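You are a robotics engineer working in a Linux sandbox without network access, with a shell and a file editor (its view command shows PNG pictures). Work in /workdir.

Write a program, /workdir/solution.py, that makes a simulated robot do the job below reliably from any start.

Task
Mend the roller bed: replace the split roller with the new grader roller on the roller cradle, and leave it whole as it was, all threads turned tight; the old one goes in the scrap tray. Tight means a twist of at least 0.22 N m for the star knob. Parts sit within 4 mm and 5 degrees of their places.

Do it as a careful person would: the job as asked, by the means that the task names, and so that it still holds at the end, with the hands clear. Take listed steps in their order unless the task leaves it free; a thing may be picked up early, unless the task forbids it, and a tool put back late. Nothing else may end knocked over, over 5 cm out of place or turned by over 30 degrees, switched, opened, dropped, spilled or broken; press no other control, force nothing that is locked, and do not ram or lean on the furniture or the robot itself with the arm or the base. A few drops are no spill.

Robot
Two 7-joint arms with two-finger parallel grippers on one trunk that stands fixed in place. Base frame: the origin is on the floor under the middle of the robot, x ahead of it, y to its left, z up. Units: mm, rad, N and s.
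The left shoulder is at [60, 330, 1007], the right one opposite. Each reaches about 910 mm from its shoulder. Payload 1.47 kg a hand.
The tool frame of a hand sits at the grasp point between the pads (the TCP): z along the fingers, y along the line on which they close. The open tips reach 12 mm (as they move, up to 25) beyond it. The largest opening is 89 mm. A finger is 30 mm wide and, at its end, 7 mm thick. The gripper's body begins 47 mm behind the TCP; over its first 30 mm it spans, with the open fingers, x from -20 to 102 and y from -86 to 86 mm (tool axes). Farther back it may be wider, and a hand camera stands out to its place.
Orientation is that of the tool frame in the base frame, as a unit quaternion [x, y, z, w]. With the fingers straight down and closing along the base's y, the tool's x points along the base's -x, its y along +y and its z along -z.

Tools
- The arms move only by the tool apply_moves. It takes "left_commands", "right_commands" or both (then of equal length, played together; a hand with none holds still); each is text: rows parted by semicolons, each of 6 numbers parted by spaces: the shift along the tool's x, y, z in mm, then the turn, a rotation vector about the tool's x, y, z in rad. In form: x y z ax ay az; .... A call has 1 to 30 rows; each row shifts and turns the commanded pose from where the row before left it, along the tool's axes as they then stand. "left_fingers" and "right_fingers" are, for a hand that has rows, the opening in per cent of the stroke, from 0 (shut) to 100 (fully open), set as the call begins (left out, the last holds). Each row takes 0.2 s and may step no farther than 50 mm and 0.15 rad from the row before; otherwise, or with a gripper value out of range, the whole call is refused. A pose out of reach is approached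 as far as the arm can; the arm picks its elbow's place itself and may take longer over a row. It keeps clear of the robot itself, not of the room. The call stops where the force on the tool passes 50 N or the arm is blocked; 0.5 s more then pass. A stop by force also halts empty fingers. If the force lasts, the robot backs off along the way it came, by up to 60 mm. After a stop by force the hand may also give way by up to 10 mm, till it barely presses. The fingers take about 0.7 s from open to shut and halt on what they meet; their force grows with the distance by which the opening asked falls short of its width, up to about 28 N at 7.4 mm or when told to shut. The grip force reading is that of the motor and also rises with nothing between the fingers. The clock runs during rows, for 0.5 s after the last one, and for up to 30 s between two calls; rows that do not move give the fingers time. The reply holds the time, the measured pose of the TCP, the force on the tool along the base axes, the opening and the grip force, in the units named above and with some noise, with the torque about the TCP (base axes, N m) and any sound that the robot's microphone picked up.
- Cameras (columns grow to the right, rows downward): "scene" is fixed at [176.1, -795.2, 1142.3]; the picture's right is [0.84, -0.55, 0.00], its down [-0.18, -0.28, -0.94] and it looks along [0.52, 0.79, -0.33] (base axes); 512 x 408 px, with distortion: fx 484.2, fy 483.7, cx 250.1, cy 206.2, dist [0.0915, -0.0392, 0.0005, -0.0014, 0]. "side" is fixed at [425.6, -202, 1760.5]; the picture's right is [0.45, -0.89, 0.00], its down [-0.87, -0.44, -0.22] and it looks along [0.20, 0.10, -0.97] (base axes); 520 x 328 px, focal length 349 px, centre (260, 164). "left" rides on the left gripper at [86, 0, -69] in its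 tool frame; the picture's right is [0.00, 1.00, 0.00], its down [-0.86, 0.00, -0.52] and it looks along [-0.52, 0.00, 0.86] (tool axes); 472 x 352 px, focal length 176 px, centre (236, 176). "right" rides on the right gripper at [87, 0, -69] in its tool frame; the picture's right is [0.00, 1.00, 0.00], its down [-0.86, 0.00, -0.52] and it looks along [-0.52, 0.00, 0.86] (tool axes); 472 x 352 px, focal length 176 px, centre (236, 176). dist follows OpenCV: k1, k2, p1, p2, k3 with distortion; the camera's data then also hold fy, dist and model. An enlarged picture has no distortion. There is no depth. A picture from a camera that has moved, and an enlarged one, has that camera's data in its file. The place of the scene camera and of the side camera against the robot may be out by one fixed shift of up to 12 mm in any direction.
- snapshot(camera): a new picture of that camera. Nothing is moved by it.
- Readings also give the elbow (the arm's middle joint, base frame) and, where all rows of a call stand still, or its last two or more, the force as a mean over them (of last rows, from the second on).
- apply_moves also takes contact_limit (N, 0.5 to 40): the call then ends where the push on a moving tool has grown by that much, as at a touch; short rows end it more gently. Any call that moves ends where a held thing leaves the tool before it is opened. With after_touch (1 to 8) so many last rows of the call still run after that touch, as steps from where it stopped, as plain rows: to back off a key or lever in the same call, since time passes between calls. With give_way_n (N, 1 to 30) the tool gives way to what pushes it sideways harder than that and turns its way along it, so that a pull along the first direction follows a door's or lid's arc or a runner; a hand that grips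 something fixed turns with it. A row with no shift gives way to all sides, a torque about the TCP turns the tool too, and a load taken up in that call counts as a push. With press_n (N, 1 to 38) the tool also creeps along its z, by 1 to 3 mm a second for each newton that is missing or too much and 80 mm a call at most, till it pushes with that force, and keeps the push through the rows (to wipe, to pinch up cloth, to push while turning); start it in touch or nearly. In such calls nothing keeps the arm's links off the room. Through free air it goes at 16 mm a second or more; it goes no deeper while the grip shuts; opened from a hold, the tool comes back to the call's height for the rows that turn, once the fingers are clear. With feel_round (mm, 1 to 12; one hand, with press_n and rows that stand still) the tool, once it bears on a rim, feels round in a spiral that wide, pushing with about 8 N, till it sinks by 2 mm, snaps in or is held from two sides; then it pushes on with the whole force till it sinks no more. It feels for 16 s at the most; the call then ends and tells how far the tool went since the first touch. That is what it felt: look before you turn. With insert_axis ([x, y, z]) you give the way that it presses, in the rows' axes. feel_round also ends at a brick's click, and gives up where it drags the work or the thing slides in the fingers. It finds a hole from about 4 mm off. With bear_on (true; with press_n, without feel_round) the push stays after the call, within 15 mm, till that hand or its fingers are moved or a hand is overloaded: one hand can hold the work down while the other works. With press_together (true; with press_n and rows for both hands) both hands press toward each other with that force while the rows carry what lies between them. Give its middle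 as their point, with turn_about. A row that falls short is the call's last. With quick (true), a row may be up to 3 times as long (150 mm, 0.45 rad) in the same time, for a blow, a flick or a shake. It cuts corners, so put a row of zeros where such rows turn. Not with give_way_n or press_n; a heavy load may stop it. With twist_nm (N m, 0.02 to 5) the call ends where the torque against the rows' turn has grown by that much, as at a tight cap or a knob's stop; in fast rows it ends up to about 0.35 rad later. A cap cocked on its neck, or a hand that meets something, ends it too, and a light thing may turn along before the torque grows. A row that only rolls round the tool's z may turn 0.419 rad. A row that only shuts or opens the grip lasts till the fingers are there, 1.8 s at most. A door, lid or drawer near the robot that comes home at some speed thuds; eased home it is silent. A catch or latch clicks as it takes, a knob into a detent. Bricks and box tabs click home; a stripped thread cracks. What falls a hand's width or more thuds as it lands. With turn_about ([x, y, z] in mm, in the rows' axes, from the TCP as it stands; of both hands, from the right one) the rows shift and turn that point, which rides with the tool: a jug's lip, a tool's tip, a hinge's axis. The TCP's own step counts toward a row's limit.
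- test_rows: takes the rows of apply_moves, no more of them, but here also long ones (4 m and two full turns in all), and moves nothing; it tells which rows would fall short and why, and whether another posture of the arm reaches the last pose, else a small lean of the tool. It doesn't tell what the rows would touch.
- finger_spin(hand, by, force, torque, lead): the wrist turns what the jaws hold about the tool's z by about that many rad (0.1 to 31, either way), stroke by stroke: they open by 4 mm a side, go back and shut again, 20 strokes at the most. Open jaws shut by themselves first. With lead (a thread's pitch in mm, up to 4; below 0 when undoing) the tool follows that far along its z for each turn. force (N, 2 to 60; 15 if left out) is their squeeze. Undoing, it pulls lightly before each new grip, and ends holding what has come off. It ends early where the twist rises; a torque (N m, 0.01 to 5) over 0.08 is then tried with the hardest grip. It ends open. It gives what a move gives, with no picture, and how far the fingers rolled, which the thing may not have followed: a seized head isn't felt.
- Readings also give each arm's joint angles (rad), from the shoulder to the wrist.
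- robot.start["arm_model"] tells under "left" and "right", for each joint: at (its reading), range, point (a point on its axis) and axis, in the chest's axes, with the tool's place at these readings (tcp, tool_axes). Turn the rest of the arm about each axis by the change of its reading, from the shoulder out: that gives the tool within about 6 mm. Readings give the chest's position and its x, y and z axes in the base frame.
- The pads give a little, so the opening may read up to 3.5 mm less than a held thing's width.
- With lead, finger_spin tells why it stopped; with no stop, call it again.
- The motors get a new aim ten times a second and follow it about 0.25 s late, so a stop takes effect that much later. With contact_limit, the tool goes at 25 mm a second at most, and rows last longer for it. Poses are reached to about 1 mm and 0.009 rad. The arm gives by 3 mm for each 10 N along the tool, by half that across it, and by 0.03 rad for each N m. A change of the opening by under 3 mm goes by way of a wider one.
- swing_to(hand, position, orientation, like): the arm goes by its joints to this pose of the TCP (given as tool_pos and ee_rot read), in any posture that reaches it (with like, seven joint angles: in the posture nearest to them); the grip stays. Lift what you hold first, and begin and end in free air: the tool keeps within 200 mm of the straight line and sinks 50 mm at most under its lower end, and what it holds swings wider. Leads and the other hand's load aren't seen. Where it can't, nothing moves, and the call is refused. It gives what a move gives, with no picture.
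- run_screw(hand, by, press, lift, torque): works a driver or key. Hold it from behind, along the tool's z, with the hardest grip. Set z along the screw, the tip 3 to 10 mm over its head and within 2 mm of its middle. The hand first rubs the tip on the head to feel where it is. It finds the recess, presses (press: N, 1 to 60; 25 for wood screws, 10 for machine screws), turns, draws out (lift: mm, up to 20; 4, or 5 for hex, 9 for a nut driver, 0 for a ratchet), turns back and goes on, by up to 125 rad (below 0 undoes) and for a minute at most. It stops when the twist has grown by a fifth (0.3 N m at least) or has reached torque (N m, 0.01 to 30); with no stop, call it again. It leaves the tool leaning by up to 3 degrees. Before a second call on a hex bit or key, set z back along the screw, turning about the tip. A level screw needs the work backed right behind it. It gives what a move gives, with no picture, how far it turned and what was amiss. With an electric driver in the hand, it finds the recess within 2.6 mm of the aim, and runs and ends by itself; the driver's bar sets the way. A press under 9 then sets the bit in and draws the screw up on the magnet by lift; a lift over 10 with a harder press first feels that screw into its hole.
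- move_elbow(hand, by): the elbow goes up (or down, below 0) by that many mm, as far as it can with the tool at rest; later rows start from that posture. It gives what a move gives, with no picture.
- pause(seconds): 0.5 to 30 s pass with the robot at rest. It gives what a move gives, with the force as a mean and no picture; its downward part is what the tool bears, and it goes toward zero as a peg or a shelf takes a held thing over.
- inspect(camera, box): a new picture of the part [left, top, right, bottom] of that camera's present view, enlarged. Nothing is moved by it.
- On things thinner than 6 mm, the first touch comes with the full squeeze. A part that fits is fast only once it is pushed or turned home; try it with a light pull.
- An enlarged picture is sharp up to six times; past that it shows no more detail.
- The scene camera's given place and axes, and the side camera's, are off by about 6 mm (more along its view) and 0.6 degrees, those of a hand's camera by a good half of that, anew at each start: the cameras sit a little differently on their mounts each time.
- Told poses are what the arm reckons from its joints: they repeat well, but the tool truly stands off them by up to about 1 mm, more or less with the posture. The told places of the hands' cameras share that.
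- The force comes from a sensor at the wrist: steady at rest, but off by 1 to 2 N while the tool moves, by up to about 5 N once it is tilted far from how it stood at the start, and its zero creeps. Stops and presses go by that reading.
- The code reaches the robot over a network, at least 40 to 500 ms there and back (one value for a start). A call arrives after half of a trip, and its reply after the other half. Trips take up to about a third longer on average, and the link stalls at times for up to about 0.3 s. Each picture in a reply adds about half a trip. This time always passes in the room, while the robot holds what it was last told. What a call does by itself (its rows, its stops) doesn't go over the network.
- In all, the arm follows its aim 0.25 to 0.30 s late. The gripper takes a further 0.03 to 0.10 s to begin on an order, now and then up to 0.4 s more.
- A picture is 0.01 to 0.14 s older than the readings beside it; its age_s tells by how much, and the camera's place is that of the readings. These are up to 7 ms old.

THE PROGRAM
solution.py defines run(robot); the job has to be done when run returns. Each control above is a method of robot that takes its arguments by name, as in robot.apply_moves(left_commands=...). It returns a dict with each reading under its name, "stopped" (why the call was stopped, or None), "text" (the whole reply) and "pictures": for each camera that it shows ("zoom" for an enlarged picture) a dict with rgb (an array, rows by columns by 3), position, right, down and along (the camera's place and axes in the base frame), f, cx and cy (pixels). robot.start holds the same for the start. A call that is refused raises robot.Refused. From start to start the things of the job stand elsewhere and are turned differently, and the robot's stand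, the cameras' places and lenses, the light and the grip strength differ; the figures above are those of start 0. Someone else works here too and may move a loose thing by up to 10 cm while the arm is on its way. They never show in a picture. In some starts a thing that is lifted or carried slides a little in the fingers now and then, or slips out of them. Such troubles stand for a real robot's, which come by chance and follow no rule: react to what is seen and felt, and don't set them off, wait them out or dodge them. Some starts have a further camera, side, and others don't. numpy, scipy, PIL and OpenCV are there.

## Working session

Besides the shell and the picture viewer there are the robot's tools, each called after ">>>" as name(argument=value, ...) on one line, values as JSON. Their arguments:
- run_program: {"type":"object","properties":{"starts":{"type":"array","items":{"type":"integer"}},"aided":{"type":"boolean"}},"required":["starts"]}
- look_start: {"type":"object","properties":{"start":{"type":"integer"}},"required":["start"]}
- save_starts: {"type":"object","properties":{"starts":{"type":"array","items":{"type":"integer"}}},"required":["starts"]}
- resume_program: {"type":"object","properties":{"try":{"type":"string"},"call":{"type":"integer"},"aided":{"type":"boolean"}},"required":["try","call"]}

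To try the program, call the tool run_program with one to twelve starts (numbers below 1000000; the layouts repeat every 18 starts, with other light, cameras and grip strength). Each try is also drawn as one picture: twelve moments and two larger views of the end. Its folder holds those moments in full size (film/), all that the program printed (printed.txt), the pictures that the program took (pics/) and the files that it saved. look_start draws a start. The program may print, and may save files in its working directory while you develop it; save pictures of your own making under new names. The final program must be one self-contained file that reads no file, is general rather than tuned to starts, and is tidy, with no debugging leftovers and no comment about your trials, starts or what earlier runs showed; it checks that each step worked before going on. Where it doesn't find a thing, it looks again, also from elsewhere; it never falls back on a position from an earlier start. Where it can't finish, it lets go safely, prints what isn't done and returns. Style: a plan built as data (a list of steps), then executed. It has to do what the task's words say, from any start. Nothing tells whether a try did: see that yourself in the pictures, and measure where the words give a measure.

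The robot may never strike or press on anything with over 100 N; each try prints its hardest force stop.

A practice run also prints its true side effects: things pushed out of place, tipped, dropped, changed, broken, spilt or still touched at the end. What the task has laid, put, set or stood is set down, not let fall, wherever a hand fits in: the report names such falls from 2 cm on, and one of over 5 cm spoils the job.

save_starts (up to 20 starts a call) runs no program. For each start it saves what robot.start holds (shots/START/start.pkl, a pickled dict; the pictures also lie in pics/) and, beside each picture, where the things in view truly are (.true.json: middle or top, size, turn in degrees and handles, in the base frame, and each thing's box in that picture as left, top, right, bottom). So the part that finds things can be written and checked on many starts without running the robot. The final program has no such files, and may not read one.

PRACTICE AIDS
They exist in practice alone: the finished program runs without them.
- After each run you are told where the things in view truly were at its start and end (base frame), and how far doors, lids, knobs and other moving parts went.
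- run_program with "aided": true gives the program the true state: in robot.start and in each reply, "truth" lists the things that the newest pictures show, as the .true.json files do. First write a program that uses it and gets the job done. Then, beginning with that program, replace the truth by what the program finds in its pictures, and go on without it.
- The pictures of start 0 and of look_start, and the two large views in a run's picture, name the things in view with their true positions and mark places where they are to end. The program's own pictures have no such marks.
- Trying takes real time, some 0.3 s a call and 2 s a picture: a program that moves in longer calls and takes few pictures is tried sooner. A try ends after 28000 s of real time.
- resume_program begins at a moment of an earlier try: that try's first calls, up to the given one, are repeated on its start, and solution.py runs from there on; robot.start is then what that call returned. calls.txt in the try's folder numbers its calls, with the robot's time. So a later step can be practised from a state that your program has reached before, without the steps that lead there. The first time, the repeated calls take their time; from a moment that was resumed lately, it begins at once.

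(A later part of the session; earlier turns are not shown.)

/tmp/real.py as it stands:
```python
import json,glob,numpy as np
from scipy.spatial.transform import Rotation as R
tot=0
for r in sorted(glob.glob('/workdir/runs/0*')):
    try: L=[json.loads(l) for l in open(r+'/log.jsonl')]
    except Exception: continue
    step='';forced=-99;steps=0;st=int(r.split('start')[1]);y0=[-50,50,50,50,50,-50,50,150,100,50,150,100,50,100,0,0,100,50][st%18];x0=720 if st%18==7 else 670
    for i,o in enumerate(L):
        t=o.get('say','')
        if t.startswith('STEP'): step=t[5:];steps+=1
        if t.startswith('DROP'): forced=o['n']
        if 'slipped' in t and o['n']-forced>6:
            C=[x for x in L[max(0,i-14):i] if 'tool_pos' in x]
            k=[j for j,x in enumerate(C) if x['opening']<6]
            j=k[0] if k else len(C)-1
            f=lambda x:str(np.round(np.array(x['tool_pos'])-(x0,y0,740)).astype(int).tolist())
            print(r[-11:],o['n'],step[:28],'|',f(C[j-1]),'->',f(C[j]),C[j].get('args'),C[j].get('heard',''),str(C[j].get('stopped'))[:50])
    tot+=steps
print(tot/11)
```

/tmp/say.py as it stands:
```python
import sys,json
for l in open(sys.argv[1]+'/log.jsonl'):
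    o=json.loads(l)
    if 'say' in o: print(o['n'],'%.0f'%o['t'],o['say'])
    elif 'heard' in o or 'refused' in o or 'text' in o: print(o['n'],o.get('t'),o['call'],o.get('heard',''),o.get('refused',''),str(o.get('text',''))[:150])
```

>>> run_program(starts=[2,9,16,7,17,10,0,4,8,12,14,15], aided=true)

```text
start 2: the program ran to its end; ended at 923 s after 437 calls; force stops 0; side effects: grader keeper on the floor; picture: runs/022_start2/film.png
truly, at the start (base frame, mm): grader roller middle [670.0, 140.0, 785.0], turned -90.0 degrees; grader roller middle [670.0, 80.0, 785.0], turned -90.0 degrees; grader roller middle [705.0, 255.0, 785.0], turned -88.0 degrees; grader roller middle [670.0, -40.0, 785.0], turned -90.0 degrees; keeper bar middle [592.0, 50.0, 800.0], turned -90.0 degrees; keeper bar middle [748.0, 50.0, 800.0], turned -90.0 degrees; star knob middle [592.0, 50.0, 822.0], turned -90.0 degrees; star knob middle [748.0, 50.0, 822.0], turned -90.0 degrees; split roller middle [670.0, 20.0, 785.0], turned -90.0 degrees; scrap tray top [670.0, -290.0, 744.0], turned -90.0 degrees; roller cradle middle [703.0, 296.0, 765.0], turned -88.0 degrees; scrap tray middle [670.0, -290.0, 760.0], turned -90.0 degrees
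truly, at the end (base frame, mm): grader roller middle [670.0, 140.0, 785.0], turned -90.0 degrees; grader roller middle [670.0, 80.0, 785.0], turned -90.0 degrees; grader roller middle [671.0, 20.0, 785.0], turned -90.0 degrees; grader roller middle [670.0, -40.0, 785.0], turned -90.0 degrees; keeper bar middle [82.0, -343.0, 10.0], turned 48.0 degrees; keeper bar middle [749.0, 49.0, 800.0], turned -90.0 degrees; star knob middle [606.0, -189.0, 752.0], turned -4.0 degrees; star knob middle [800.0, 182.0, 752.0], turned -154.0 degrees; split roller middle [673.0, -295.0, 769.0], turned -90.0 degrees; scrap tray top [670.0, -290.0, 744.0], turned -90.0 degrees; scrap tray middle [670.0, -290.0, 760.0], turned -90.0 degrees; roller cradle middle [703.0, 295.0, 765.0], turned -88.0 degrees
DROP near knob [-74. -71. 111.]
Setback: the near knob slipped out of the fingers.
DROP near bar [   6. -273.   89.]
Setback: the near bar slipped out of the fingers.
DROP near bar [-51. -29. 121.]
Setback: the near bar slipped out of the fingers.
Stopped: the near bar is nowhere to be seen. Not done: put the near keeper bar back; screw the far star knob on tight; screw the near star knob on tight

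start 9: the program ran to its end; ended at 473 s after 249 calls; force stops 0; side effects: grader knob on the floor; picture: runs/022_start9/film.png
truly, at the start (base frame, mm): grader roller middle [670.0, 140.0, 785.0], turned -90.0 degrees; grader roller middle [670.0, 80.0, 785.0], turned -90.0 degrees; grader roller middle [654.0, 314.0, 785.0], turned -105.0 degrees; grader roller middle [670.0, -40.0, 785.0], turned -90.0 degrees; keeper bar middle [592.0, 50.0, 800.0], turned -90.0 degrees; keeper bar middle [748.0, 50.0, 800.0], turned -90.0 degrees; star knob middle [592.0, 50.0, 822.0], turned -90.0 degrees; star knob middle [748.0, 50.0, 822.0], turned -90.0 degrees; split roller middle [670.0, 20.0, 785.0], turned -90.0 degrees; scrap tray top [670.0, -290.0, 744.0], turned -90.0 degrees; scrap tray middle [670.0, -290.0, 760.0], turned -90.0 degrees
truly, at the end (base frame, mm): grader roller middle [670.0, 139.0, 785.0], turned -90.0 degrees; grader roller middle [670.0, 80.0, 785.0], turned -90.0 degrees; grader roller middle [654.0, 314.0, 785.0], turned -105.0 degrees; grader roller middle [670.0, -40.0, 785.0], turned -90.0 degrees; keeper bar middle [592.0, 50.0, 800.0], turned -90.0 degrees; keeper bar middle [748.0, 50.0, 800.0], turned -90.0 degrees; star knob middle [230.0, 285.0, 12.0], turned 136.0 degrees; star knob middle [748.0, 50.0, 822.0], turned -90.0 degrees; split roller middle [670.0, 20.0, 785.0], turned -90.0 degrees; scrap tray top [670.0, -290.0, 744.0], turned -90.0 degrees; roller cradle middle [664.0, 353.0, 765.0], turned -105.0 degrees; scrap tray middle [670.0, -290.0, 760.0], turned -90.0 degrees
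DROP near knob [-78. 123. 112.]
Setback: the near knob slipped out of the fingers.
DROP near knob [-88. 219. 105.]
Setback: the near knob slipped out of the fingers.
Stopped: the near knob is nowhere to be seen. Not done: unscrew the near star knob; unscrew the far star knob; lift off the near keeper bar; lift off the far keeper bar; put the split roller in the scrap tray; put the new roller in the bed; put the far keeper bar back; put the near keeper bar back; screw the far star knob on tight; screw the near star knob on tight

start 16: the program ran to its end; ended at 814 s after 433 calls; force stops 0; side effects: none; picture: runs/022_start16/film.png
truly, at the start (base frame, mm): grader roller middle [670.0, 190.0, 785.0], turned -90.0 degrees; grader roller middle [670.0, 130.0, 785.0], turned -90.0 degrees; grader roller middle [659.0, 396.0, 785.0], turned -85.0 degrees; grader roller middle [670.0, 10.0, 785.0], turned -90.0 degrees; keeper bar middle [592.0, 100.0, 800.0], turned -90.0 degrees; keeper bar middle [748.0, 100.0, 800.0], turned -90.0 degrees; star knob middle [592.0, 100.0, 822.0], turned -90.0 degrees; star knob middle [748.0, 100.0, 822.0], turned -90.0 degrees; split roller middle [670.0, 70.0, 785.0], turned -90.0 degrees; scrap tray top [670.0, -240.0, 744.0], turned -90.0 degrees; scrap tray middle [670.0, -240.0, 760.0], turned -90.0 degrees
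truly, at the end (base frame, mm): grader roller middle [670.0, 190.0, 785.0], turned -90.0 degrees; grader roller middle [670.0, 130.0, 785.0], turned -90.0 degrees; grader roller middle [662.0, 397.0, 785.0], turned -85.0 degrees; grader roller middle [670.0, 10.0, 785.0], turned -90.0 degrees; keeper bar middle [658.0, -157.0, 750.0], turned -179.0 degrees; keeper bar middle [748.0, 292.0, 750.0], turned 0.0 degrees; star knob middle [543.0, -32.0, 752.0], turned 147.0 degrees; star knob middle [800.0, 244.0, 752.0], turned -40.0 degrees; split roller middle [672.0, -263.0, 769.0], turned -87.0 degrees; scrap tray top [670.0, -263.0, 744.0], turned -87.0 degrees; roller cradle middle [656.0, 436.0, 765.0], turned -85.0 degrees; scrap tray middle [670.0, -263.0, 760.0], turned -87.0 degrees
DROP far knob [113.  96. 111.]
Setback: the far knob slipped out of the fingers.
DROP split roller [   1. -266.   94.]
Setback: the split roller slipped out of the fingers.
DROP split roller [  -2. -237.   85.]
Setback: the split roller slipped out of the fingers.
DROP new roller [ -9. 245. 103.]
Stopped: row 1 steps farther than a row can; nothing moved. Not done: put the new roller in the bed; put the far keeper bar back; put the near keeper bar back; screw the far star knob on tight; screw the near star knob on tight
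DROP new roller [ -4. 394. 101.]

start 7: the program ran to its end; ended at 633 s after 319 calls; force stops 0; side effects: none; picture: runs/022_start7/film.png
truly, at the start (base frame, mm): grader roller middle [720.0, 240.0, 785.0], turned -90.0 degrees; grader roller middle [720.0, 180.0, 785.0], turned -90.0 degrees; grader roller middle [684.0, 429.0, 785.0], turned -91.0 degrees; grader roller middle [720.0, 60.0, 785.0], turned -90.0 degrees; keeper bar middle [642.0, 150.0, 800.0], turned -90.0 degrees; keeper bar middle [798.0, 150.0, 800.0], turned -90.0 degrees; star knob middle [642.0, 150.0, 822.0], turned -90.0 degrees; star knob middle [798.0, 150.0, 822.0], turned -90.0 degrees; split roller middle [720.0, 120.0, 785.0], turned -90.0 degrees; scrap tray top [720.0, -190.0, 744.0], turned -90.0 degrees; scrap tray middle [720.0, -190.0, 760.0], turned -90.0 degrees
truly, at the end (base frame, mm): grader roller middle [720.0, 240.0, 785.0], turned -90.0 degrees; grader roller middle [720.0, 180.0, 785.0], turned -90.0 degrees; grader roller middle [684.0, 429.0, 785.0], turned -91.0 degrees; grader roller middle [720.0, 60.0, 785.0], turned -90.0 degrees; keeper bar middle [642.0, 150.0, 800.0], turned -90.0 degrees; keeper bar middle [798.0, 150.0, 800.0], turned -90.0 degrees; star knob middle [655.0, 354.0, 752.0], turned 170.0 degrees; star knob middle [961.0, 189.0, 760.0], turned -42.0 degrees; split roller middle [719.0, 120.0, 785.0], turned -90.0 degrees; scrap tray top [720.0, -190.0, 744.0], turned -90.0 degrees; roller cradle middle [685.0, 470.0, 765.0], turned -91.0 degrees
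DROP far knob [ 86.  39. 119.]
Setback: the far knob slipped out of the fingers.
Stopped: no hand can get at the far knob. Not done: unscrew the far star knob; lift off the near keeper bar; lift off the far keeper bar; put the split roller in the scrap tray; put the new roller in the bed; put the far keeper bar back; put the near keeper bar back; screw the far star knob on tight; screw the near star knob on tight

start 17: the program ran to its end; ended at 942 s after 456 calls; force stops 0; side effects: none; picture: runs/022_start17/film.png
truly, at the start (base frame, mm): grader roller middle [670.0, 140.0, 785.0], turned -90.0 degrees; grader roller middle [670.0, 80.0, 785.0], turned -90.0 degrees; grader roller middle [632.0, 334.0, 785.0], turned -115.0 degrees; grader roller middle [670.0, -40.0, 785.0], turned -90.0 degrees; keeper bar middle [592.0, 50.0, 800.0], turned -90.0 degrees; keeper bar middle [748.0, 50.0, 800.0], turned -90.0 degrees; star knob middle [592.0, 50.0, 822.0], turned -90.0 degrees; star knob middle [748.0, 50.0, 822.0], turned -90.0 degrees; split roller middle [670.0, 20.0, 785.0], turned -90.0 degrees; scrap tray top [670.0, -290.0, 744.0], turned -90.0 degrees; roller cradle middle [649.0, 371.0, 765.0], turned -115.0 degrees
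truly, at the end (base frame, mm): grader roller middle [670.0, 141.0, 785.0], turned -90.0 degrees; grader roller middle [670.0, 80.0, 785.0], turned -90.0 degrees; grader roller middle [632.0, 296.0, 765.0], turned 64.0 degrees; grader roller middle [669.0, -40.0, 785.0], turned -90.0 degrees; keeper bar middle [658.0, -190.0, 750.0], turned -180.0 degrees; keeper bar middle [710.0, -141.0, 750.0], turned 0.0 degrees; star knob middle [605.0, 252.0, 752.0], turned -161.0 degrees; star knob middle [788.0, 241.0, 752.0], turned -120.0 degrees; split roller middle [672.0, -289.0, 769.0], turned -90.0 degrees; scrap tray top [670.0, -290.0, 744.0], turned -90.0 degrees; roller cradle middle [654.0, 386.0, 765.0], turned -116.0 degrees; scrap tray middle [670.0, -290.0, 760.0], turned -90.0 degrees
DROP far bar [ 64. -69. 108.]
Setback: the far bar slipped out of the fingers.
DROP far bar [  48. -182.   60.]
Setback: the far bar slipped out of the fingers.
DROP split roller [ -0. -44. 131.]
Setback: the split roller slipped out of the fingers.
DROP new roller [-22. 142. 117.]
Setback: the new roller slipped out of the fingers.
Stopped: the new roller is nowhere to be seen. Not done: put the new roller in the bed; put the far keeper bar back; put the near keeper bar back; screw the far star knob on tight; screw the near star knob on tight

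start 10: the program ran to its end; ended at 1401 s after 720 calls; force stops 0; side effects: none; picture: runs/022_start10/film.png
truly, at the start (base frame, mm): grader roller middle [670.0, 240.0, 785.0], turned -90.0 degrees; grader roller middle [670.0, 180.0, 785.0], turned -90.0 degrees; grader roller middle [730.0, 442.0, 785.0], turned -127.0 degrees; grader roller middle [670.0, 60.0, 785.0], turned -90.0 degrees; keeper bar middle [592.0, 150.0, 800.0], turned -90.0 degrees; keeper bar middle [748.0, 150.0, 800.0], turned -90.0 degrees; star knob middle [592.0, 150.0, 822.0], turned -90.0 degrees; star knob middle [748.0, 150.0, 822.0], turned -90.0 degrees; split roller middle [670.0, 120.0, 785.0], turned -90.0 degrees; scrap tray top [670.0, -190.0, 744.0], turned -90.0 degrees; scrap tray middle [670.0, -190.0, 760.0], turned -90.0 degrees
truly, at the end (base frame, mm): 
DROP near bar [  5. 117. 116.]
Setback: the near bar slipped out of the fingers.
DROP split roller [  -0. -148.  118.]
Setback: the split roller slipped out of the fingers.
Setback: the fingers did not get round the split roller.
Setback: the fingers did not get round the split roller.
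Setback: the fingers did not get round the split roller.
DROP new roller [ 33. 145. 122.]
Setback: the new roller slipped out of the fingers.
DROP new roller [ 15. 372. 101.]
Setback: the new roller slipped out of the fingers.
DROP far knob [130.  13. 102.]
Setback: the far knob slipped out of the fingers.
Setback: the fingers did not get round the far knob.
Setback: the fingers did not get round the far knob.
Setback: the fingers did not get round the far knob.
Setback: the left hand did not get where it should.
Setback: the fingers did not get round the far knob.
Stopped: no hand can get at the far knob. Not done: screw the far star knob on tight; screw the near star knob on tight

start 0: the program ran to its end; ended at 1915 s after 935 calls; force stops 0; side effects: none; picture: runs/022_start0/film.png
truly, at the start (base frame, mm): grader roller middle [670.0, 40.0, 785.0], turned -90.0 degrees; grader roller middle [670.0, -20.0, 785.0], turned -90.0 degrees; grader roller middle [736.0, 220.0, 785.0], turned -90.0 degrees; grader roller middle [670.0, -140.0, 785.0], turned -90.0 degrees; keeper bar middle [592.0, -50.0, 800.0], turned -90.0 degrees; keeper bar middle [748.0, -50.0, 800.0], turned -90.0 degrees; star knob middle [592.0, -50.0, 822.0], turned -90.0 degrees; star knob middle [748.0, -50.0, 822.0], turned -90.0 degrees; split roller middle [670.0, -80.0, 785.0], turned -90.0 degrees; scrap tray top [670.0, -390.0, 744.0], turned -90.0 degrees; scrap tray middle [670.0, -390.0, 760.0], turned -90.0 degrees
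truly, at the end (base frame, mm): grader roller middle [670.0, 41.0, 785.0], turned -90.0 degrees; grader roller middle [670.0, -21.0, 785.0], turned -90.0 degrees; grader roller middle [671.0, -81.0, 785.0], turned -90.0 degrees; grader roller middle [670.0, -139.0, 785.0], turned -90.0 degrees; keeper bar middle [592.0, -50.0, 800.0], turned -90.0 degrees; keeper bar middle [749.0, -50.0, 800.0], turned -90.0 degrees; star knob middle [689.0, 2.0, 761.0], turned 162.0 degrees; star knob middle [748.0, -50.0, 822.0], turned -156.0 degrees; split roller middle [669.0, -409.0, 769.0], turned -89.0 degrees; scrap tray top [670.0, -390.0, 744.0], turned -90.0 degrees; scrap tray middle [670.0, -390.0, 760.0], turned -90.0 degrees; roller cradle middle [737.0, 273.0, 765.0], turned -94.0 degrees
DROP near knob [-74.  82. 112.]
Setback: the near knob slipped out of the fingers.
DROP far knob [108. -76. 108.]
Setback: the far knob slipped out of the fingers.
DROP split roller [   0. -237.   90.]
Setback: the split roller slipped out of the fingers.
DROP split roller [  -1. -323.   93.]
Setback: the split roller slipped out of the fingers.
DROP new roller [ 41. 155. 118.]
Setback: the new roller slipped out of the fingers.
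Setback: the new roller slipped out of the fingers.
DROP new roller [ 52. 193.  87.]
Setback: the new roller slipped out of the fingers.
DROP far bar [ 77. -13. 116.]
Setback: the far bar slipped out of the fingers.
DROP far bar [  69. -135.  106.]
Setback: the far bar slipped out of the fingers.
Setback: the far bar slipped out of the fingers.
Setback: the near bar is not where it was.
DROP near bar [ -44. -186.   91.]
Setback: the near bar slipped out of the fingers.
Setback: the far knob is not where it was.
DROP near knob [-79.  61. 109.]
Setback: the near knob slipped out of the fingers.
Stopped: no hand can get at the near knob. Not done: screw the near star knob on tight

start 4: the program ran to its end; ended at 1764 s after 929 calls; force stops 0; side effects: none; picture: runs/022_start4/film.png
truly, at the start (base frame, mm): grader roller middle [670.0, 140.0, 785.0], turned -90.0 degrees; grader roller middle [670.0, 80.0, 785.0], turned -90.0 degrees; grader roller middle [702.0, 321.0, 785.0], turned -117.0 degrees; grader roller middle [670.0, -40.0, 785.0], turned -90.0 degrees; keeper bar middle [592.0, 50.0, 800.0], turned -90.0 degrees; keeper bar middle [748.0, 50.0, 800.0], turned -90.0 degrees; star knob middle [592.0, 50.0, 822.0], turned -90.0 degrees; star knob middle [748.0, 50.0, 822.0], turned -90.0 degrees; split roller middle [670.0, 20.0, 785.0], turned -90.0 degrees; scrap tray top [670.0, -290.0, 744.0], turned -90.0 degrees; scrap tray middle [670.0, -290.0, 760.0], turned -90.0 degrees
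truly, at the end (base frame, mm): grader roller middle [670.0, 139.0, 785.0], turned -90.0 degrees; grader roller middle [670.0, 79.0, 785.0], turned -90.0 degrees; grader roller middle [671.0, 19.0, 785.0], turned -90.0 degrees; grader roller middle [670.0, -40.0, 785.0], turned -90.0 degrees; keeper bar middle [592.0, 49.0, 800.0], turned 90.0 degrees; keeper bar middle [748.0, 50.0, 800.0], turned -90.0 degrees; star knob middle [592.0, 50.0, 822.0], turned 32.0 degrees; star knob middle [748.0, 50.0, 822.0], turned 89.0 degrees; split roller middle [672.0, -297.0, 769.0], turned -90.0 degrees; scrap tray top [670.0, -292.0, 744.0], turned -90.0 degrees; roller cradle middle [718.0, 351.0, 765.0], turned -117.0 degrees; scrap tray middle [670.0, -292.0, 760.0], turned -90.0 degrees
DROP far knob [ 77.   0. 120.]
Setback: the far knob slipped out of the fingers.
DROP far knob [-58. 490.  49.]
Setback: the far knob slipped out of the fingers.
Setback: the far knob slipped out of the fingers.
Setback: the far bar slipped out of the fingers.
DROP split roller [   0. -104.  118.]
Setback: the split roller slipped out of the fingers.
DROP split roller [ -11. -398.   96.]
Setback: the split roller slipped out of the fingers.
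DROP new roller [ 26. 214. 103.]
Setback: the new roller slipped out of the fingers.
DROP near bar [-42. -27. 117.]
Setback: the near bar slipped out of the fingers.
DROP near bar [  5. -72. 112.]
Setback: the near bar slipped out of the fingers.
Setback: the fingers did not get round the near bar.
DROP near knob [-74.  56. 108.]
Setback: the near knob slipped out of the fingers.
DROP near knob [-67. 177. 100.]
Setback: the near knob slipped out of the fingers.
The roller bed is mended.

start 8: the program ran to its end; ended at 1649 s after 727 calls; force stops 0; side effects: grader scrap was pushed out of place; picture: runs/022_start8/film.png
truly, at the start (base frame, mm): grader roller middle [670.0, 190.0, 785.0], turned -90.0 degrees; grader roller middle [670.0, 130.0, 785.0], turned -90.0 degrees; grader roller middle [720.0, 308.0, 785.0], turned -97.0 degrees; grader roller middle [670.0, 10.0, 785.0], turned -90.0 degrees; keeper bar middle [592.0, 100.0, 800.0], turned -90.0 degrees; keeper bar middle [748.0, 100.0, 800.0], turned -90.0 degrees; star knob middle [592.0, 100.0, 822.0], turned -90.0 degrees; star knob middle [748.0, 100.0, 822.0], turned -90.0 degrees; split roller middle [670.0, 70.0, 785.0], turned -90.0 degrees; scrap tray top [670.0, -240.0, 744.0], turned -90.0 degrees; scrap tray middle [670.0, -240.0, 760.0], turned -90.0 degrees
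truly, at the end (base frame, mm): grader roller middle [670.0, 190.0, 785.0], turned -90.0 degrees; grader roller middle [670.0, 131.0, 785.0], turned -90.0 degrees; grader roller middle [720.0, 308.0, 785.0], turned -97.0 degrees; grader roller middle [669.0, 10.0, 785.0], turned -90.0 degrees; keeper bar middle [629.0, -428.0, 750.0], turned 161.0 degrees; keeper bar middle [684.0, -80.0, 750.0], turned 180.0 degrees; star knob middle [592.0, -140.0, 752.0], turned 173.0 degrees; star knob middle [800.0, 220.0, 752.0], turned -65.0 degrees; split roller middle [677.0, -294.0, 765.0], turned -109.0 degrees; scrap tray top [628.0, -361.0, 744.0], turned -109.0 degrees; scrap tray middle [628.0, -361.0, 760.0], turned -109.0 degrees; roller cradle middle [725.0, 349.0, 765.0], turned -97.0 degrees
DROP near knob [ -78. -170.  108.]
Setback: the near knob slipped out of the fingers.
DROP near bar [   3. -402.   74.]
Setback: the near bar slipped out of the fingers.
DROP far bar [ 78. -41. 115.]
Setback: the far bar slipped out of the fingers.
DROP far bar [113. -72.  95.]
Setback: the far bar slipped out of the fingers.
Setback: the right hand did not get hold of the far bar.
DROP split roller [ -1. -89. 122.]
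Setback: the split roller slipped out of the fingers.
Setback: the fingers did not get round the split roller.
Setback: the fingers did not get round the split roller.
Setback: the fingers did not get round the split roller.
Setback: the fingers did not get round the split roller.
Setback: the fingers did not get round the split roller.
Setback: the fingers did not get round the split roller.
Setback: the fingers did not get round the split roller.
Setback: the fingers did not get round the split roller.
Setback: the fingers did not get round the split roller.
Setback: the fingers did not get round the split roller.
Setback: the fingers did not get round the split roller.
Setback: the fingers did not get round the split roller.
Setback: the fingers did not get round the split roller.
Setback: the fingers did not get round the split roller.
Stopped: the split roller could not be brought to its place. Not done: put the split roller in the scrap tray; put the new roller in the bed; put the far keeper bar back; put the near keeper bar back; screw the far star knob on tight; screw the near star knob on tight

start 12: the program ran to its end; ended at 827 s after 459 calls; force stops 0; side effects: none; picture: runs/022_start12/film.png
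truly, at the start (base frame, mm): grader roller middle [670.0, 140.0, 785.0], turned -90.0 degrees; grader roller middle [670.0, 80.0, 785.0], turned -90.0 degrees; grader roller middle [733.0, 279.0, 785.0], turned -72.0 degrees; grader roller middle [670.0, -40.0, 785.0], turned -90.0 degrees; keeper bar middle [592.0, 50.0, 800.0], turned -90.0 degrees; keeper bar middle [748.0, 50.0, 800.0], turned -90.0 degrees; star knob middle [592.0, 50.0, 822.0], turned -90.0 degrees; star knob middle [748.0, 50.0, 822.0], turned -90.0 degrees; split roller middle [670.0, 20.0, 785.0], turned -90.0 degrees; scrap tray top [670.0, -290.0, 744.0], turned -90.0 degrees; scrap tray middle [670.0, -290.0, 760.0], turned -90.0 degrees
truly, at the end (base frame, mm): grader roller middle [670.0, 140.0, 785.0], turned -90.0 degrees; grader roller middle [670.0, 80.0, 785.0], turned -90.0 degrees; grader roller middle [733.0, 279.0, 785.0], turned -72.0 degrees; grader roller middle [670.0, -40.0, 785.0], turned -90.0 degrees; keeper bar middle [656.0, -191.0, 750.0], turned 180.0 degrees; keeper bar middle [772.0, 27.0, 795.0], turned -15.0 degrees; star knob middle [604.0, -394.0, 752.0], turned -149.0 degrees; star knob middle [750.0, 459.0, 752.0], turned -3.0 degrees; split roller middle [669.0, 20.0, 785.0], turned -90.0 degrees; scrap tray top [670.0, -290.0, 744.0], turned -90.0 degrees; scrap tray middle [670.0, -290.0, 760.0], turned -90.0 degrees; roller cradle middle [720.0, 318.0, 765.0], turned -72.0 degrees
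DROP near knob [-78.  42. 119.]
Setback: the near knob slipped out of the fingers.
DROP far knob [ 90.  39. 120.]
Setback: the far knob slipped out of the fingers.
Setback: the fingers did not get round the far knob.
DROP far knob [181. 127.  50.]
Setback: the far knob slipped out of the fingers.
Setback: the fingers did not get round the far knob.
DROP far bar [ 73. -28. 116.]
Setback: the far bar slipped out of the fingers.
Stopped: no hand can get at the far bar. Not done: lift off the far keeper bar; put the split roller in the scrap tray; put the new roller in the bed; put the far keeper bar back; put the near keeper bar back; screw the far star knob on tight; screw the near star knob on tight

start 14: the program ran to its end; ended at 1330 s after 718 calls; force stops 0; side effects: none; picture: runs/022_start14/film.png
truly, at the start (base frame, mm): grader roller middle [670.0, 90.0, 785.0], turned -90.0 degrees; grader roller middle [670.0, 30.0, 785.0], turned -90.0 degrees; grader roller middle [636.0, 204.0, 785.0], turned -84.0 degrees; grader roller middle [670.0, -90.0, 785.0], turned -90.0 degrees; keeper bar middle [592.0, 0.0, 800.0], turned -90.0 degrees; keeper bar middle [748.0, 0.0, 800.0], turned -90.0 degrees; star knob middle [592.0, 0.0, 822.0], turned -90.0 degrees; star knob middle [748.0, 0.0, 822.0], turned -90.0 degrees; split roller middle [670.0, -30.0, 785.0], turned -90.0 degrees; scrap tray top [670.0, -340.0, 744.0], turned -90.0 degrees; roller cradle middle [632.0, 245.0, 765.0], turned -84.0 degrees; scrap tray middle [670.0, -340.0, 760.0], turned -90.0 degrees
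truly, at the end (base frame, mm): grader roller middle [670.0, 90.0, 785.0], turned -90.0 degrees; grader roller middle [670.0, 30.0, 785.0], turned -90.0 degrees; grader roller middle [671.0, -30.0, 785.0], turned -90.0 degrees; grader roller middle [669.0, -89.0, 785.0], turned -90.0 degrees; keeper bar middle [749.0, -191.0, 750.0], turned 180.0 degrees; keeper bar middle [795.0, -53.0, 748.0], turned -100.0 degrees; star knob middle [606.0, 384.0, 752.0], turned 8.0 degrees; star knob middle [750.0, -493.0, 752.0], turned 26.0 degrees; split roller middle [674.0, -345.0, 769.0], turned -90.0 degrees; scrap tray top [671.0, -340.0, 744.0], turned -90.0 degrees; scrap tray middle [671.0, -340.0, 760.0], turned -90.0 degrees; roller cradle middle [632.0, 245.0, 765.0], turned -84.0 degrees
DROP near knob [-77. -43. 119.]
Setback: the near knob slipped out of the fingers.
DROP far knob [ 117. -101.  108.]
Setback: the far knob slipped out of the fingers.
Setback: the fingers did not get round the far bar.
Setback: the fingers did not get round the far bar.
DROP far bar [ 77. -28. 116.]
Setback: the far bar slipped out of the fingers.
Setback: the fingers did not get round the far bar.
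Setback: the fingers did not get round the far bar.
Setback: the fingers did not get round the far bar.
Setback: the fingers did not get round the far bar.
Setback: the fingers did not get round the far bar.
Setback: the right hand did not get where it should.
Setback: the fingers did not get round the far bar.
Setback: the fingers did not get round the far bar.
Setback: the fingers did not get round the far bar.
Stopped: the far bar could not be brought to its place. Not done: put the far keeper bar back; put the near keeper bar back; screw the far star knob on tight; screw the near star knob on tight

start 15: the program ran to its end; ended at 1792 s after 841 calls; force stops 0; side effects: none; picture: runs/022_start15/film.png
truly, at the start (base frame, mm): grader roller middle [670.0, 90.0, 785.0], turned -90.0 degrees; grader roller middle [670.0, 30.0, 785.0], turned -90.0 degrees; grader roller middle [672.0, 274.0, 785.0], turned -53.0 degrees; grader roller middle [670.0, -90.0, 785.0], turned -90.0 degrees; keeper bar middle [592.0, 0.0, 800.0], turned -90.0 degrees; keeper bar middle [748.0, 0.0, 800.0], turned -90.0 degrees; star knob middle [592.0, 0.0, 822.0], turned -90.0 degrees; star knob middle [748.0, 0.0, 822.0], turned -90.0 degrees; split roller middle [670.0, -30.0, 785.0], turned -90.0 degrees; scrap tray top [670.0, -340.0, 744.0], turned -90.0 degrees; roller cradle middle [648.0, 307.0, 765.0], turned -53.0 degrees; scrap tray middle [670.0, -340.0, 760.0], turned -90.0 degrees
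truly, at the end (base frame, mm): grader roller middle [670.0, 90.0, 785.0], turned -90.0 degrees; grader roller middle [670.0, 30.0, 785.0], turned -90.0 degrees; grader roller middle [671.0, -30.0, 785.0], turned -90.0 degrees; grader roller middle [670.0, -91.0, 785.0], turned -90.0 degrees; keeper bar middle [592.0, 1.0, 800.0], turned 90.0 degrees; keeper bar middle [749.0, 1.0, 800.0], turned -90.0 degrees; star knob middle [592.0, 0.0, 822.0], turned 168.0 degrees; star knob middle [748.0, 0.0, 822.0], turned 133.0 degrees; split roller middle [671.0, -348.0, 769.0], turned -89.0 degrees; scrap tray top [669.0, -349.0, 744.0], turned -89.0 degrees; scrap tray middle [669.0, -349.0, 760.0], turned -89.0 degrees; roller cradle middle [648.0, 307.0, 765.0], turned -53.0 degrees
DROP near knob [-77. -28. 120.]
Setback: the near knob slipped out of the fingers.
DROP far knob [ 128. -135.  100.]
Setback: the far knob slipped out of the fingers.
DROP near bar [  5. -85. 115.]
Setback: the near bar slipped out of the fingers.
DROP split roller [   0. -175.  110.]
Setback: the split roller slipped out of the fingers.
DROP split roller [   0. -440.   95.]
Setback: the split roller slipped out of the fingers.
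Setback: the fingers did not get round the near bar.
DROP far knob [100. -60. 109.]
Setback: the far knob slipped out of the fingers.
DROP near knob [ -77. -104.  110.]
Setback: the near knob slipped out of the fingers.
The roller bed is mended.
```

```bash
cd /workdir; python3 /tmp/real.py
```

```text
014_start28 247 put the near keeper bar back | [-12, -228, 68] -> [-12, -228, 125] {'left_commands': 4}  None
/015_start0 184 lift off the near keeper bar | [-78, -1, 119] -> [-36, -156, 119] {'right_commands': 14}  stopped in row 10 (right hand): the held thing lef
015_start19 460 screw the near star knob on  | [77, 374, 84] -> [24, 249, 97] {'left_commands': 26}  stopped in row 10 (left hand): the held thing left
017_start13 200 lift off the far keeper bar | [52, -214, 84] -> [54, -216, 67] {'left_commands': 2}  None
/017_start3 72 unscrew the near star knob | [-78, 0, 133] -> [-69, -307, 79] {'right_commands': 30}  stopped in row 27 (right hand): the held thing lef
019_start13 204 put the far keeper bar back | [91, -203, 64] -> [91, -202, 48] {'contact_limit': 4, 'right_commands': 18}  stopped in row 9 (right hand): the force on the to
/020_start4 443 lift off the near keeper bar | [-79, 0, 78] -> [-78, 1, 113] {'contact_limit': 16, 'right_commands': 10}  None
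021_start10 452 put the near keeper bar back | [2, 179, 27] -> [2, 180, 62] {'contact_limit': 16, 'left_commands': 10}  stopped in row 10 (left hand): the held thing left
021_start16 273 unscrew the far star knob | [187, 96, 70] -> [-11, 467, 72] {'left_commands': 30}  stopped in row 30 (left hand): the held thing left
/022_start0 397 put the new roller in the be | [67, 193, 93] -> [28, 70, 127] {'left_commands': 18}  stopped in row 12 (left hand): the held thing left
/022_start0 564 put the far keeper bar back | [-129, -1, 32] -> [-129, 0, 67] {'contact_limit': 16, 'right_commands': 10}  stopped in row 10 (right hand): the held thing lef
/022_start4 285 unscrew the far star knob | [-6, 520, 57] -> [-16, 513, 65] {'left_commands': 21}  stopped in row 7 (left hand): the held thing left 
/022_start4 427 lift off the far keeper bar | [28, -192, 68] -> [28, -193, 48] {'contact_limit': 4, 'left_commands': 18}  stopped in row 10 (left hand): the force on the to
56.45454545454545
```

```bash
cd /workdir; for s in 17 10 8 12 14; do echo == $s; python3 /tmp/say.py runs/022_start$s | cut -c1-190 | tac | awk '{print} /DROP/{exit}' | tac | grep -v "confirm\|in hand" | head -34; done
```

```text
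== 17
384 779 DROP new roller [-22.07, 141.58, 117.43]
388 784 SETBACK the new roller slipped out of the fingers
392 789 find new roller 1 0.34 [632.05, 297.41, 761.93] [0.0, -0.0, 1.0] 154.4
403 808 find new roller 3 0.32 [631.4, 296.47, 763.78] [0.01, -0.0, 1.0] 154.37
409 822 find new roller 1 0.62 [629.4, 294.53, 779.66] [-0.24, 0.11, 0.96] 152.09
421 843 find new roller 3 0.34 [631.61, 296.41, 763.22] [0.01, -0.0, 1.0] 154.59
425 856 find new roller 1 0.34 [629.25, 277.93, 789.97] [-0.29, 0.15, 0.95] 143.62
436 876 find new roller 3 0.32 [631.28, 296.54, 764.6] [-0.01, -0.04, 1.0] 154.35
440 887 find new roller 1 0.55 [629.77, 300.39, 773.17] [0.02, -0.01, 1.0] 154.73
444 900 find new roller 1 0.01 [659.73, -51.75, 834.58] [0.0, -0.0, 1.0] -1.17
448 913 find new roller 1 0.42 [630.14, 307.01, 773.48] [0.04, -0.02, 1.0] 153.25
452 925 find new roller 1 0.0 [659.86, -79.52, 828.83] [-0.44, -0.05, 0.9] -18.25
455 934 find new roller 1 0.0 [532.5, -602.5, 784.57] [0.0, 0.0, 1.0] 36.0
== 10
592 1126 DROP far knob [130.4, 12.52, 102.22]
596 1132 SETBACK the far knob slipped out of the fingers
600 1136 find far knob 1 0.61 [803.17, 148.24, 752.89] [-0.9, 0.02, 0.43] 176.42
612 1148 find far knob 3 0.74 [800.26, 149.71, 756.67] [0.11, -0.85, 0.51] -45.86
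612 1148 rescue left [-71.63, 15.0, 5.79] grip [-0.0, 72.68, -0.0] [-16.3, 0.0, 22.6] False False 4 -3
617 1171 SETBACK the fingers did not get round the far knob
621 1177 find far knob 1 0.63 [801.23, 151.17, 754.89] [-0.15, -0.55, 0.82] -65.73
633 1190 find far knob 3 0.75 [800.13, 149.56, 756.37] [0.12, -0.85, 0.51] -2.31
633 1190 rescue left [111.58, -25.0, -9.99] grip [0.0, -81.69, -0.0] [18.7, 0.0, 19.85] False False 4 -3
638 1216 SETBACK the fingers did not get round the far knob
642 1223 find far knob 1 0.64 [798.81, 146.03, 755.88] [0.31, 0.48, 0.82] 76.8
654 1236 find far knob 3 0.73 [800.18, 149.7, 756.56] [0.11, -0.86, 0.5] -46.31
654 1236 rescue left [-72.11, 15.0, 5.46] grip [-0.0, 73.17, -0.0] [-16.44, 0.0, 22.46] False False 4 -3
660 1263 SETBACK the fingers did not get round the far knob
664 1269 find far knob 1 0.65 [801.0, 151.14, 755.38] [-0.16, -0.55, 0.82] -123.83
676 1282 find far knob 3 0.75 [800.35, 149.89, 756.15] [0.12, -0.85, 0.51] -48.03
676 1282 rescue left [-72.29, 0.0, 16.35] grip [-0.0, 58.02, 0.0] [-23.21, -0.0, 7.53] False False 4 -3
680 1308 SETBACK the left hand did not get where it should
684 1314 find far knob 1 0.64 [800.92, 150.9, 755.64] [-0.17, -0.54, 0.82] -65.28
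696 1326 find far knob 3 0.73 [800.14, 149.59, 756.41] [0.12, -0.86, 0.5] -2.44
696 1326 rescue left [111.12, -25.0, -9.78] grip [0.0, -82.25, 0.0] [18.83, 0.0, 19.66] False False 4 -3
702 1356 SETBACK the fingers did not get round the far knob
706 1363 find far knob 1 0.63 [799.49, 145.94, 752.31] [0.29, 0.49, 0.82] 84.08
718 1377 find far knob 3 0.73 [800.38, 149.82, 756.13] [0.12, -0.86, 0.49] -46.29
== 8
400 922 DROP split roller [-0.57, -89.42, 121.66]
404 928 SETBACK the split roller slipped out of the fingers
408 933 find split roller 1 0.71 [697.34, 21.58, 811.76] [-0.01, -0.01, 1.0] 42.79
419 955 find split roller 3 0.69 [696.78, 21.32, 814.75] [-0.0, 0.01, 1.0] 42.77
419 955 rescue right [42.91, 15.0, -15.56] grip [-0.0, 15.52, 0.0] [-4.41, -0.0, 15.9] False False 9 1
441 1003 find split roller 1 0.75 [733.67, -159.56, 766.33] [0.03, -0.0, 1.0] -0.45
450 1022 find split roller 3 0.7 [733.95, -160.06, 764.45] [0.0, 0.0, 1.0] -0.44
450 1022 rescue right [-0.44, 15.0, -45.0] grip [-0.0, 15.0, 0.0] [6.35, 0.0, 18.78] False False 4 1
457 1043 SETBACK the fingers did not get round the split roller
461 1048 find split roller 1 0.75 [734.61, -167.74, 762.57] [-0.0, 0.0, 1.0] -2.46
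470 1067 find split roller 3 0.71 [734.56, -167.87, 763.74] [0.0, -0.03, 1.0] 177.56
470 1067 rescue right [-2.44, 15.0, -45.0] grip [-0.0, 15.0, 0.0] [6.35, 0.0, 18.78] False False 4 1
476 1087 SETBACK the fingers did not get round the split roller
480 1092 find split roller 1 0.72 [731.74, -178.36, 765.56] [0.04, -0.0, 1.0] 175.67
489 1110 find split roller 3 0.68 [732.14, -178.73, 764.11] [-0.0, -0.01, 1.0] 175.66
489 1110 rescue right [-4.34, 15.0, -45.0] grip [-0.0, 15.0, 0.0] [6.35, -0.0, 18.78] False False 4 1
495 1128 SETBACK the fingers did not get round the split roller
499 1134 find split roller 1 0.67 [729.86, -191.91, 763.84] [0.0, -0.0, 1.0] 173.2
511 1156 find split roller 3 0.66 [730.01, -191.96, 763.88] [-0.0, -0.0, 1.0] 173.26
511 1156 rescue right [-6.74, 15.0, -45.0] grip [-0.0, 15.0, 0.0] [6.35, -0.0, 18.78] False False 4 1
519 1178 SETBACK the fingers did not get round the split roller
524 1186 find split roller 1 0.71 [725.37, -204.07, 766.11] [0.04, -0.0, 1.0] 172.21
533 1204 find split roller 3 0.67 [726.16, -204.16, 763.37] [0.0, 0.02, 1.0] 172.15
533 1204 rescue right [-7.85, -0.0, -15.0] grip [-0.0, -0.0, 0.0] [0.0, -0.0, 16.5] False False 4 -3
538 1221 SETBACK the fingers did not get round the split roller
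542 1226 find split roller 1 0.69 [725.94, -204.23, 762.44] [-0.0, 0.0, 1.0] 172.29
551 1244 find split roller 3 0.65 [726.13, -204.31, 764.02] [0.0, 0.02, 1.0] 172.27
551 1244 rescue right [-7.73, 30.0, -45.0] grip [-0.0, 30.0, 0.0] [1.28, -0.0, 19.79] False False 4 1
558 1266 SETBACK the fingers did not get round the split roller
562 1271 find split roller 1 0.72 [719.56, -217.96, 766.62] [0.04, -0.0, 1.0] 172.23
571 1289 find split roller 3 0.66 [720.22, -217.98, 763.86] [-0.0, 0.0, 1.0] 172.28
571 1289 rescue right [-7.72, 15.0, -45.0] grip [-0.0, 15.0, 0.0] [6.35, -0.0, 18.78] False False 4 1
578 1312 SETBACK the fingers did not get round the split roller
582 1317 find split roller 1 0.69 [715.82, -230.36, 762.49] [-0.0, 0.0, 1.0] 169.32
== 12
437 784 DROP far bar [72.87, -27.64, 115.72]
441 790 SETBACK the far bar slipped out of the fingers
444 793 find far bar 1 0.53 [949.85, -80.52, 754.5] [0.98, -0.21, -0.0] 78.05
457 814 find far bar 3 0.59 [965.66, -88.22, 749.27] [0.51, -0.11, 0.86] 77.12
== 14
475 873 DROP far bar [76.97, -28.06, 116.21]
479 878 SETBACK the far bar slipped out of the fingers
484 885 find far bar 1 0.89 [713.49, -264.32, 754.08] [0.01, -0.99, -0.16] 0.36
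493 901 find far bar 3 0.89 [714.04, -267.41, 750.32] [0.0, 0.04, 1.0] -0.32
493 901 rescue right [-0.32, 15.0, 0.0] grip [-0.0, 15.0, 0.0] [106.1, -0.0, 19.75] False True 9 1
498 919 slide [-12.99, 7.5, 0.0]
504 927 rescue right [-0.21, -0.0, 0.0] grip [-0.0, -0.0, -0.0] [0.0, 0.0, 17.5] False False 9 1
512 938 SETBACK the fingers did not get round the far bar
516 942 find far bar 1 0.88 [700.91, -260.41, 749.84] [-0.01, -0.0, 1.0] -0.24
525 958 find far bar 3 0.91 [700.84, -260.73, 749.78] [-0.0, 0.04, 1.0] -0.22
525 958 rescue right [-0.22, 15.0, -0.0] grip [-0.0, 15.0, 0.0] [106.1, 0.0, 19.75] False True 9 1
531 977 slide [45.0, 0.0, 0.0]
537 985 rescue right [0.02, 15.0, 0.0] grip [-0.0, 15.0, 0.0] [86.1, 0.0, 19.75] False True 9 1
542 995 slide [30.0, 0.0, 0.0]
548 1003 rescue right [0.1, 15.0, -0.0] grip [-0.0, 15.0, 0.0] [66.1, 0.0, 19.75] False False 9 1
570 1039 SETBACK the fingers did not get round the far bar
574 1044 find far bar 1 0.87 [749.78, -191.16, 749.74] [0.0, -0.0, 1.0] 0.03
586 1063 find far bar 3 0.92 [794.36, -53.89, 748.92] [0.98, -0.18, 0.06] 79.5
586 1063 rescue right [79.49, 30.0, -3.66] grip [-0.0, 29.91, -0.0] [-1.18, 0.0, 24.12] True False 9 1
592 1081 SETBACK the fingers did not get round the far bar
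596 1087 find far bar 1 0.89 [794.48, -51.96, 749.0] [0.98, -0.19, 0.01] 79.29
607 1105 find far bar 3 0.93 [749.88, -191.36, 750.4] [-0.0, 0.02, 1.0] 0.02
614 1122 SETBACK the fingers did not get round the far bar
618 1126 find far bar 1 0.87 [750.08, -190.99, 749.8] [-0.01, -0.0, 1.0] 0.11
630 1145 find far bar 3 0.93 [749.8, -191.09, 750.02] [-0.0, 0.01, 1.0] 0.03
638 1164 SETBACK the fingers did not get round the far bar
642 1168 find far bar 1 0.88 [750.03, -191.24, 749.55] [-0.0, 0.0, 1.0] -0.01
653 1187 find far bar 3 0.92 [795.58, -53.64, 748.88] [0.98, -0.17, 0.06] 79.98
653 1187 rescue right [79.97, 30.0, -3.69] grip [-0.0, 29.9, -0.0] [-72.71, -0.0, 22.11] True False 9 1
657 1201 SETBACK the right hand did not get where it should
662 1208 find far bar 1 0.89 [795.6, -52.54, 748.79] [0.98, -0.18, 0.0] 79.72
671 1224 find far bar 3 0.93 [795.2, -53.98, 748.35] [0.98, -0.17, 0.01] 79.93
671 1224 rescue right [79.94, 30.0, -0.76] grip [-0.0, 30.12, -0.0] [-21.27, -0.0, 24.12] True False 9 1
676 1242 SETBACK the fingers did not get round the far bar
```

```bash
cd /workdir; python3 /tmp/say.py runs/022_start14 | cut -c1-190 | awk '/STEP lift off the near/{f=1} f{print}' | head -60; echo; python3 /tmp/say.py runs/022_start15 | cut -c1-190 | grep -B14 -A8 "did not get round"
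```

```text
337 625 STEP lift off the near keeper bar
343 634 register 0.85 [0.16, -0.54, -0.73] [-0.31, 0.28, 0.0]
352 652 in hand near bar 0.79 [-0.01, 0.0, 0.72] 0.13
359 663 confirm near bar 0.87 [763.66, -227.64, 750.13] 0.09
359 663 STEP lift off the far keeper bar
362 668 register 0.86 [0.01, -0.07, -0.11] [-0.15, -0.25, 0.0]
371 685 in hand far bar 0.77 [0.34, 0.0, -1.05] -0.12
378 696 confirm far bar 0.86 [748.91, -192.42, 750.06] -0.17
378 696 STEP put the split roller in the scrap tray
381 699 register 0.8 [0.44, -0.09, -0.71] [-0.14, -0.32, 0.0]
389 716 find scrap tray 1 0.74 [671.78, -339.09, 759.95] [0.0, 0.0, 1.0] 0.17
393 720 in hand split roller 0.52 [-0.21, 0.0, 0.54] 0.32
400 730 confirm split roller 0.75 [673.12, -344.58, 768.83] 0.14
400 730 STEP put the new roller in the bed
405 739 confirm new roller 0.82 [635.05, 204.05, 784.68] 5.48
414 757 in hand new roller 0.55 [-0.81, 0.0, -0.87] -0.57
414 757 register 0.76 [0.01, 0.08, -0.21] [0.0, 0.0, 0.0]
416 762 insert new roller 0 0 left -0.41 [0.9, 0.7, 0.6]
421 767 confirm new roller 0.82 [670.61, -29.95, 785.12] 0.46
421 767 STEP put the far keeper bar back
426 776 confirm far bar 0.87 [749.17, -192.71, 750.07] -0.14
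429 783 SETBACK the fingers did not get round the far bar
433 788 find far bar 1 0.86 [749.96, -192.76, 750.25] [0.0, -0.0, 1.0] -0.19
442 804 confirm split roller 0.64 [673.6, -345.24, 769.12] 0.03
442 804 confirm scrap tray 0.9 [671.41, -340.39, 761.35] -0.02
442 804 confirm near bar 0.92 [765.01, -227.97, 750.05] -0.02
442 804 find far bar 3 0.92 [749.56, -192.97, 749.86] [-0.0, 0.02, 1.0] -0.15
445 814 confirm far bar 0.87 [749.58, -192.47, 750.07] -0.09
448 822 SETBACK the fingers did not get round the far bar
452 826 find far bar 1 0.85 [749.56, -192.84, 750.18] [0.01, 0.0, 1.0] -0.19
464 846 confirm split roller 0.64 [673.76, -345.45, 768.46] 0.13
464 846 confirm scrap tray 0.86 [671.66, -340.49, 760.99] 0.07
464 846 confirm near bar 0.9 [765.13, -228.05, 749.95] -0.11
464 846 find far bar 3 0.9 [749.29, -193.35, 749.57] [-0.0, 0.04, 1.0] -0.11
470 859 confirm far bar 0.88 [749.19, -192.98, 749.76] -0.09
475 873 DROP far bar [76.97, -28.06, 116.21]
479 878 SETBACK the far bar slipped out of the fingers
484 885 find far bar 1 0.89 [713.49, -264.32, 754.08] [0.01, -0.99, -0.16] 0.36
493 901 confirm split roller 0.71 [674.07, -345.24, 768.99] 0.11
493 901 confirm scrap tray 0.75 [672.07, -340.08, 761.16] -0.7
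493 901 confirm near bar 0.0 [765.13, -228.05, 749.95] -0.11
493 901 find far bar 3 0.89 [714.04, -267.41, 750.32] [0.0, 0.04, 1.0] -0.32
493 901 rescue right [-0.32, 15.0, 0.0] grip [-0.0, 15.0, 0.0] [106.1, -0.0, 19.75] False True 9 1
498 919 slide [-12.99, 7.5, 0.0]
504 927 confirm far bar 0.86 [700.67, -260.66, 749.84] -0.21
504 927 rescue right [-0.21, -0.0, 0.0] grip [-0.0, -0.0, -0.0] [0.0, 0.0, 17.5] False False 9 1
512 938 SETBACK the fingers did not get round the far bar
516 942 find far bar 1 0.88 [700.91, -260.41, 749.84] [-0.01, -0.0, 1.0] -0.24
525 958 confirm split roller 0.73 [674.59, -345.31, 769.1] 0.08
525 958 confirm scrap tray 0.72 [672.0, -339.73, 760.81] -0.2
525 958 confirm near bar 0.0 [765.13, -228.05, 749.95] -0.11
525 958 find far bar 3 0.91 [700.84, -260.73, 749.78] [-0.0, 0.04, 1.0] -0.22
525 958 rescue right [-0.22, 15.0, -0.0] grip [-0.0, 15.0, 0.0] [106.1, 0.0, 19.75] False True 9 1
531 977 slide [45.0, 0.0, 0.0]
537 985 confirm far bar 0.84 [732.32, -261.8, 751.47] 0.02
537 985 rescue right [0.02, 15.0, 0.0] grip [-0.0, 15.0, 0.0] [86.1, 0.0, 19.75] False True 9 1
542 995 slide [30.0, 0.0, 0.0]
548 1003 confirm far bar 0.86 [753.16, -262.65, 749.64] 0.1
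548 1003 rescue right [0.1, 15.0, -0.0] grip [-0.0, 15.0, 0.0] [66.1, 0.0, 19.75] False False 9 1
557 1018 in hand far bar 0.77 [-0.04, 0.0, -0.81] -0.06

486 1039 STEP put the new roller in the bed
492 1049 confirm new roller 0.83 [672.3, 274.58, 784.55] 37.06
502 1072 in hand new roller 0.52 [0.08, 0.0, -0.25] -0.12
502 1072 register 0.69 [-0.21, -0.11, -0.7] [0.0, 0.0, 0.0]
504 1077 insert new roller 0 0 left 0.28 [-0.4, -0.8, 2.3]
509 1084 confirm new roller 0.81 [671.28, -29.91, 785.22] -0.36
509 1084 STEP put the far keeper bar back
514 1095 confirm far bar 0.88 [748.95, -194.19, 749.97] 1.71
523 1114 in hand far bar 0.76 [0.13, 0.0, 0.38] 0.6
523 1114 register 0.87 [-0.39, -0.43, -0.32] [0.17, 0.55, 0.0]
528 1125 insert far bar 0 0 left 0.51 [-1.2, 0.3, -0.1]
533 1131 confirm far bar 0.62 [748.28, 0.85, 799.98] 89.99
533 1131 STEP put the near keeper bar back
539 1140 confirm near bar 0.87 [540.94, -0.23, 749.91] -90.15
542 1147 SETBACK the fingers did not get round the near bar
546 1154 find near bar 1 0.86 [541.36, -0.08, 749.67] [-0.01, -0.0, 1.0] -90.0
555 1172 find near bar 3 0.93 [541.68, 0.05, 749.74] [-0.03, -0.0, 1.0] -89.94
559 1185 confirm near bar 0.89 [540.8, -0.21, 749.92] -90.06
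569 1204 in hand near bar 0.71 [-0.39, 0.0, 0.42] 0.09
569 1204 register 0.87 [0.78, 0.01, -0.49] [-0.22, 0.13, 0.0]
571 1211 insert near bar 0 0 left -0.4 [-0.9, 0.0, 0.2]
576 1218 confirm near bar 0.64 [592.19, 0.78, 799.9] 89.78
576 1218 STEP screw the far star knob on tight
```

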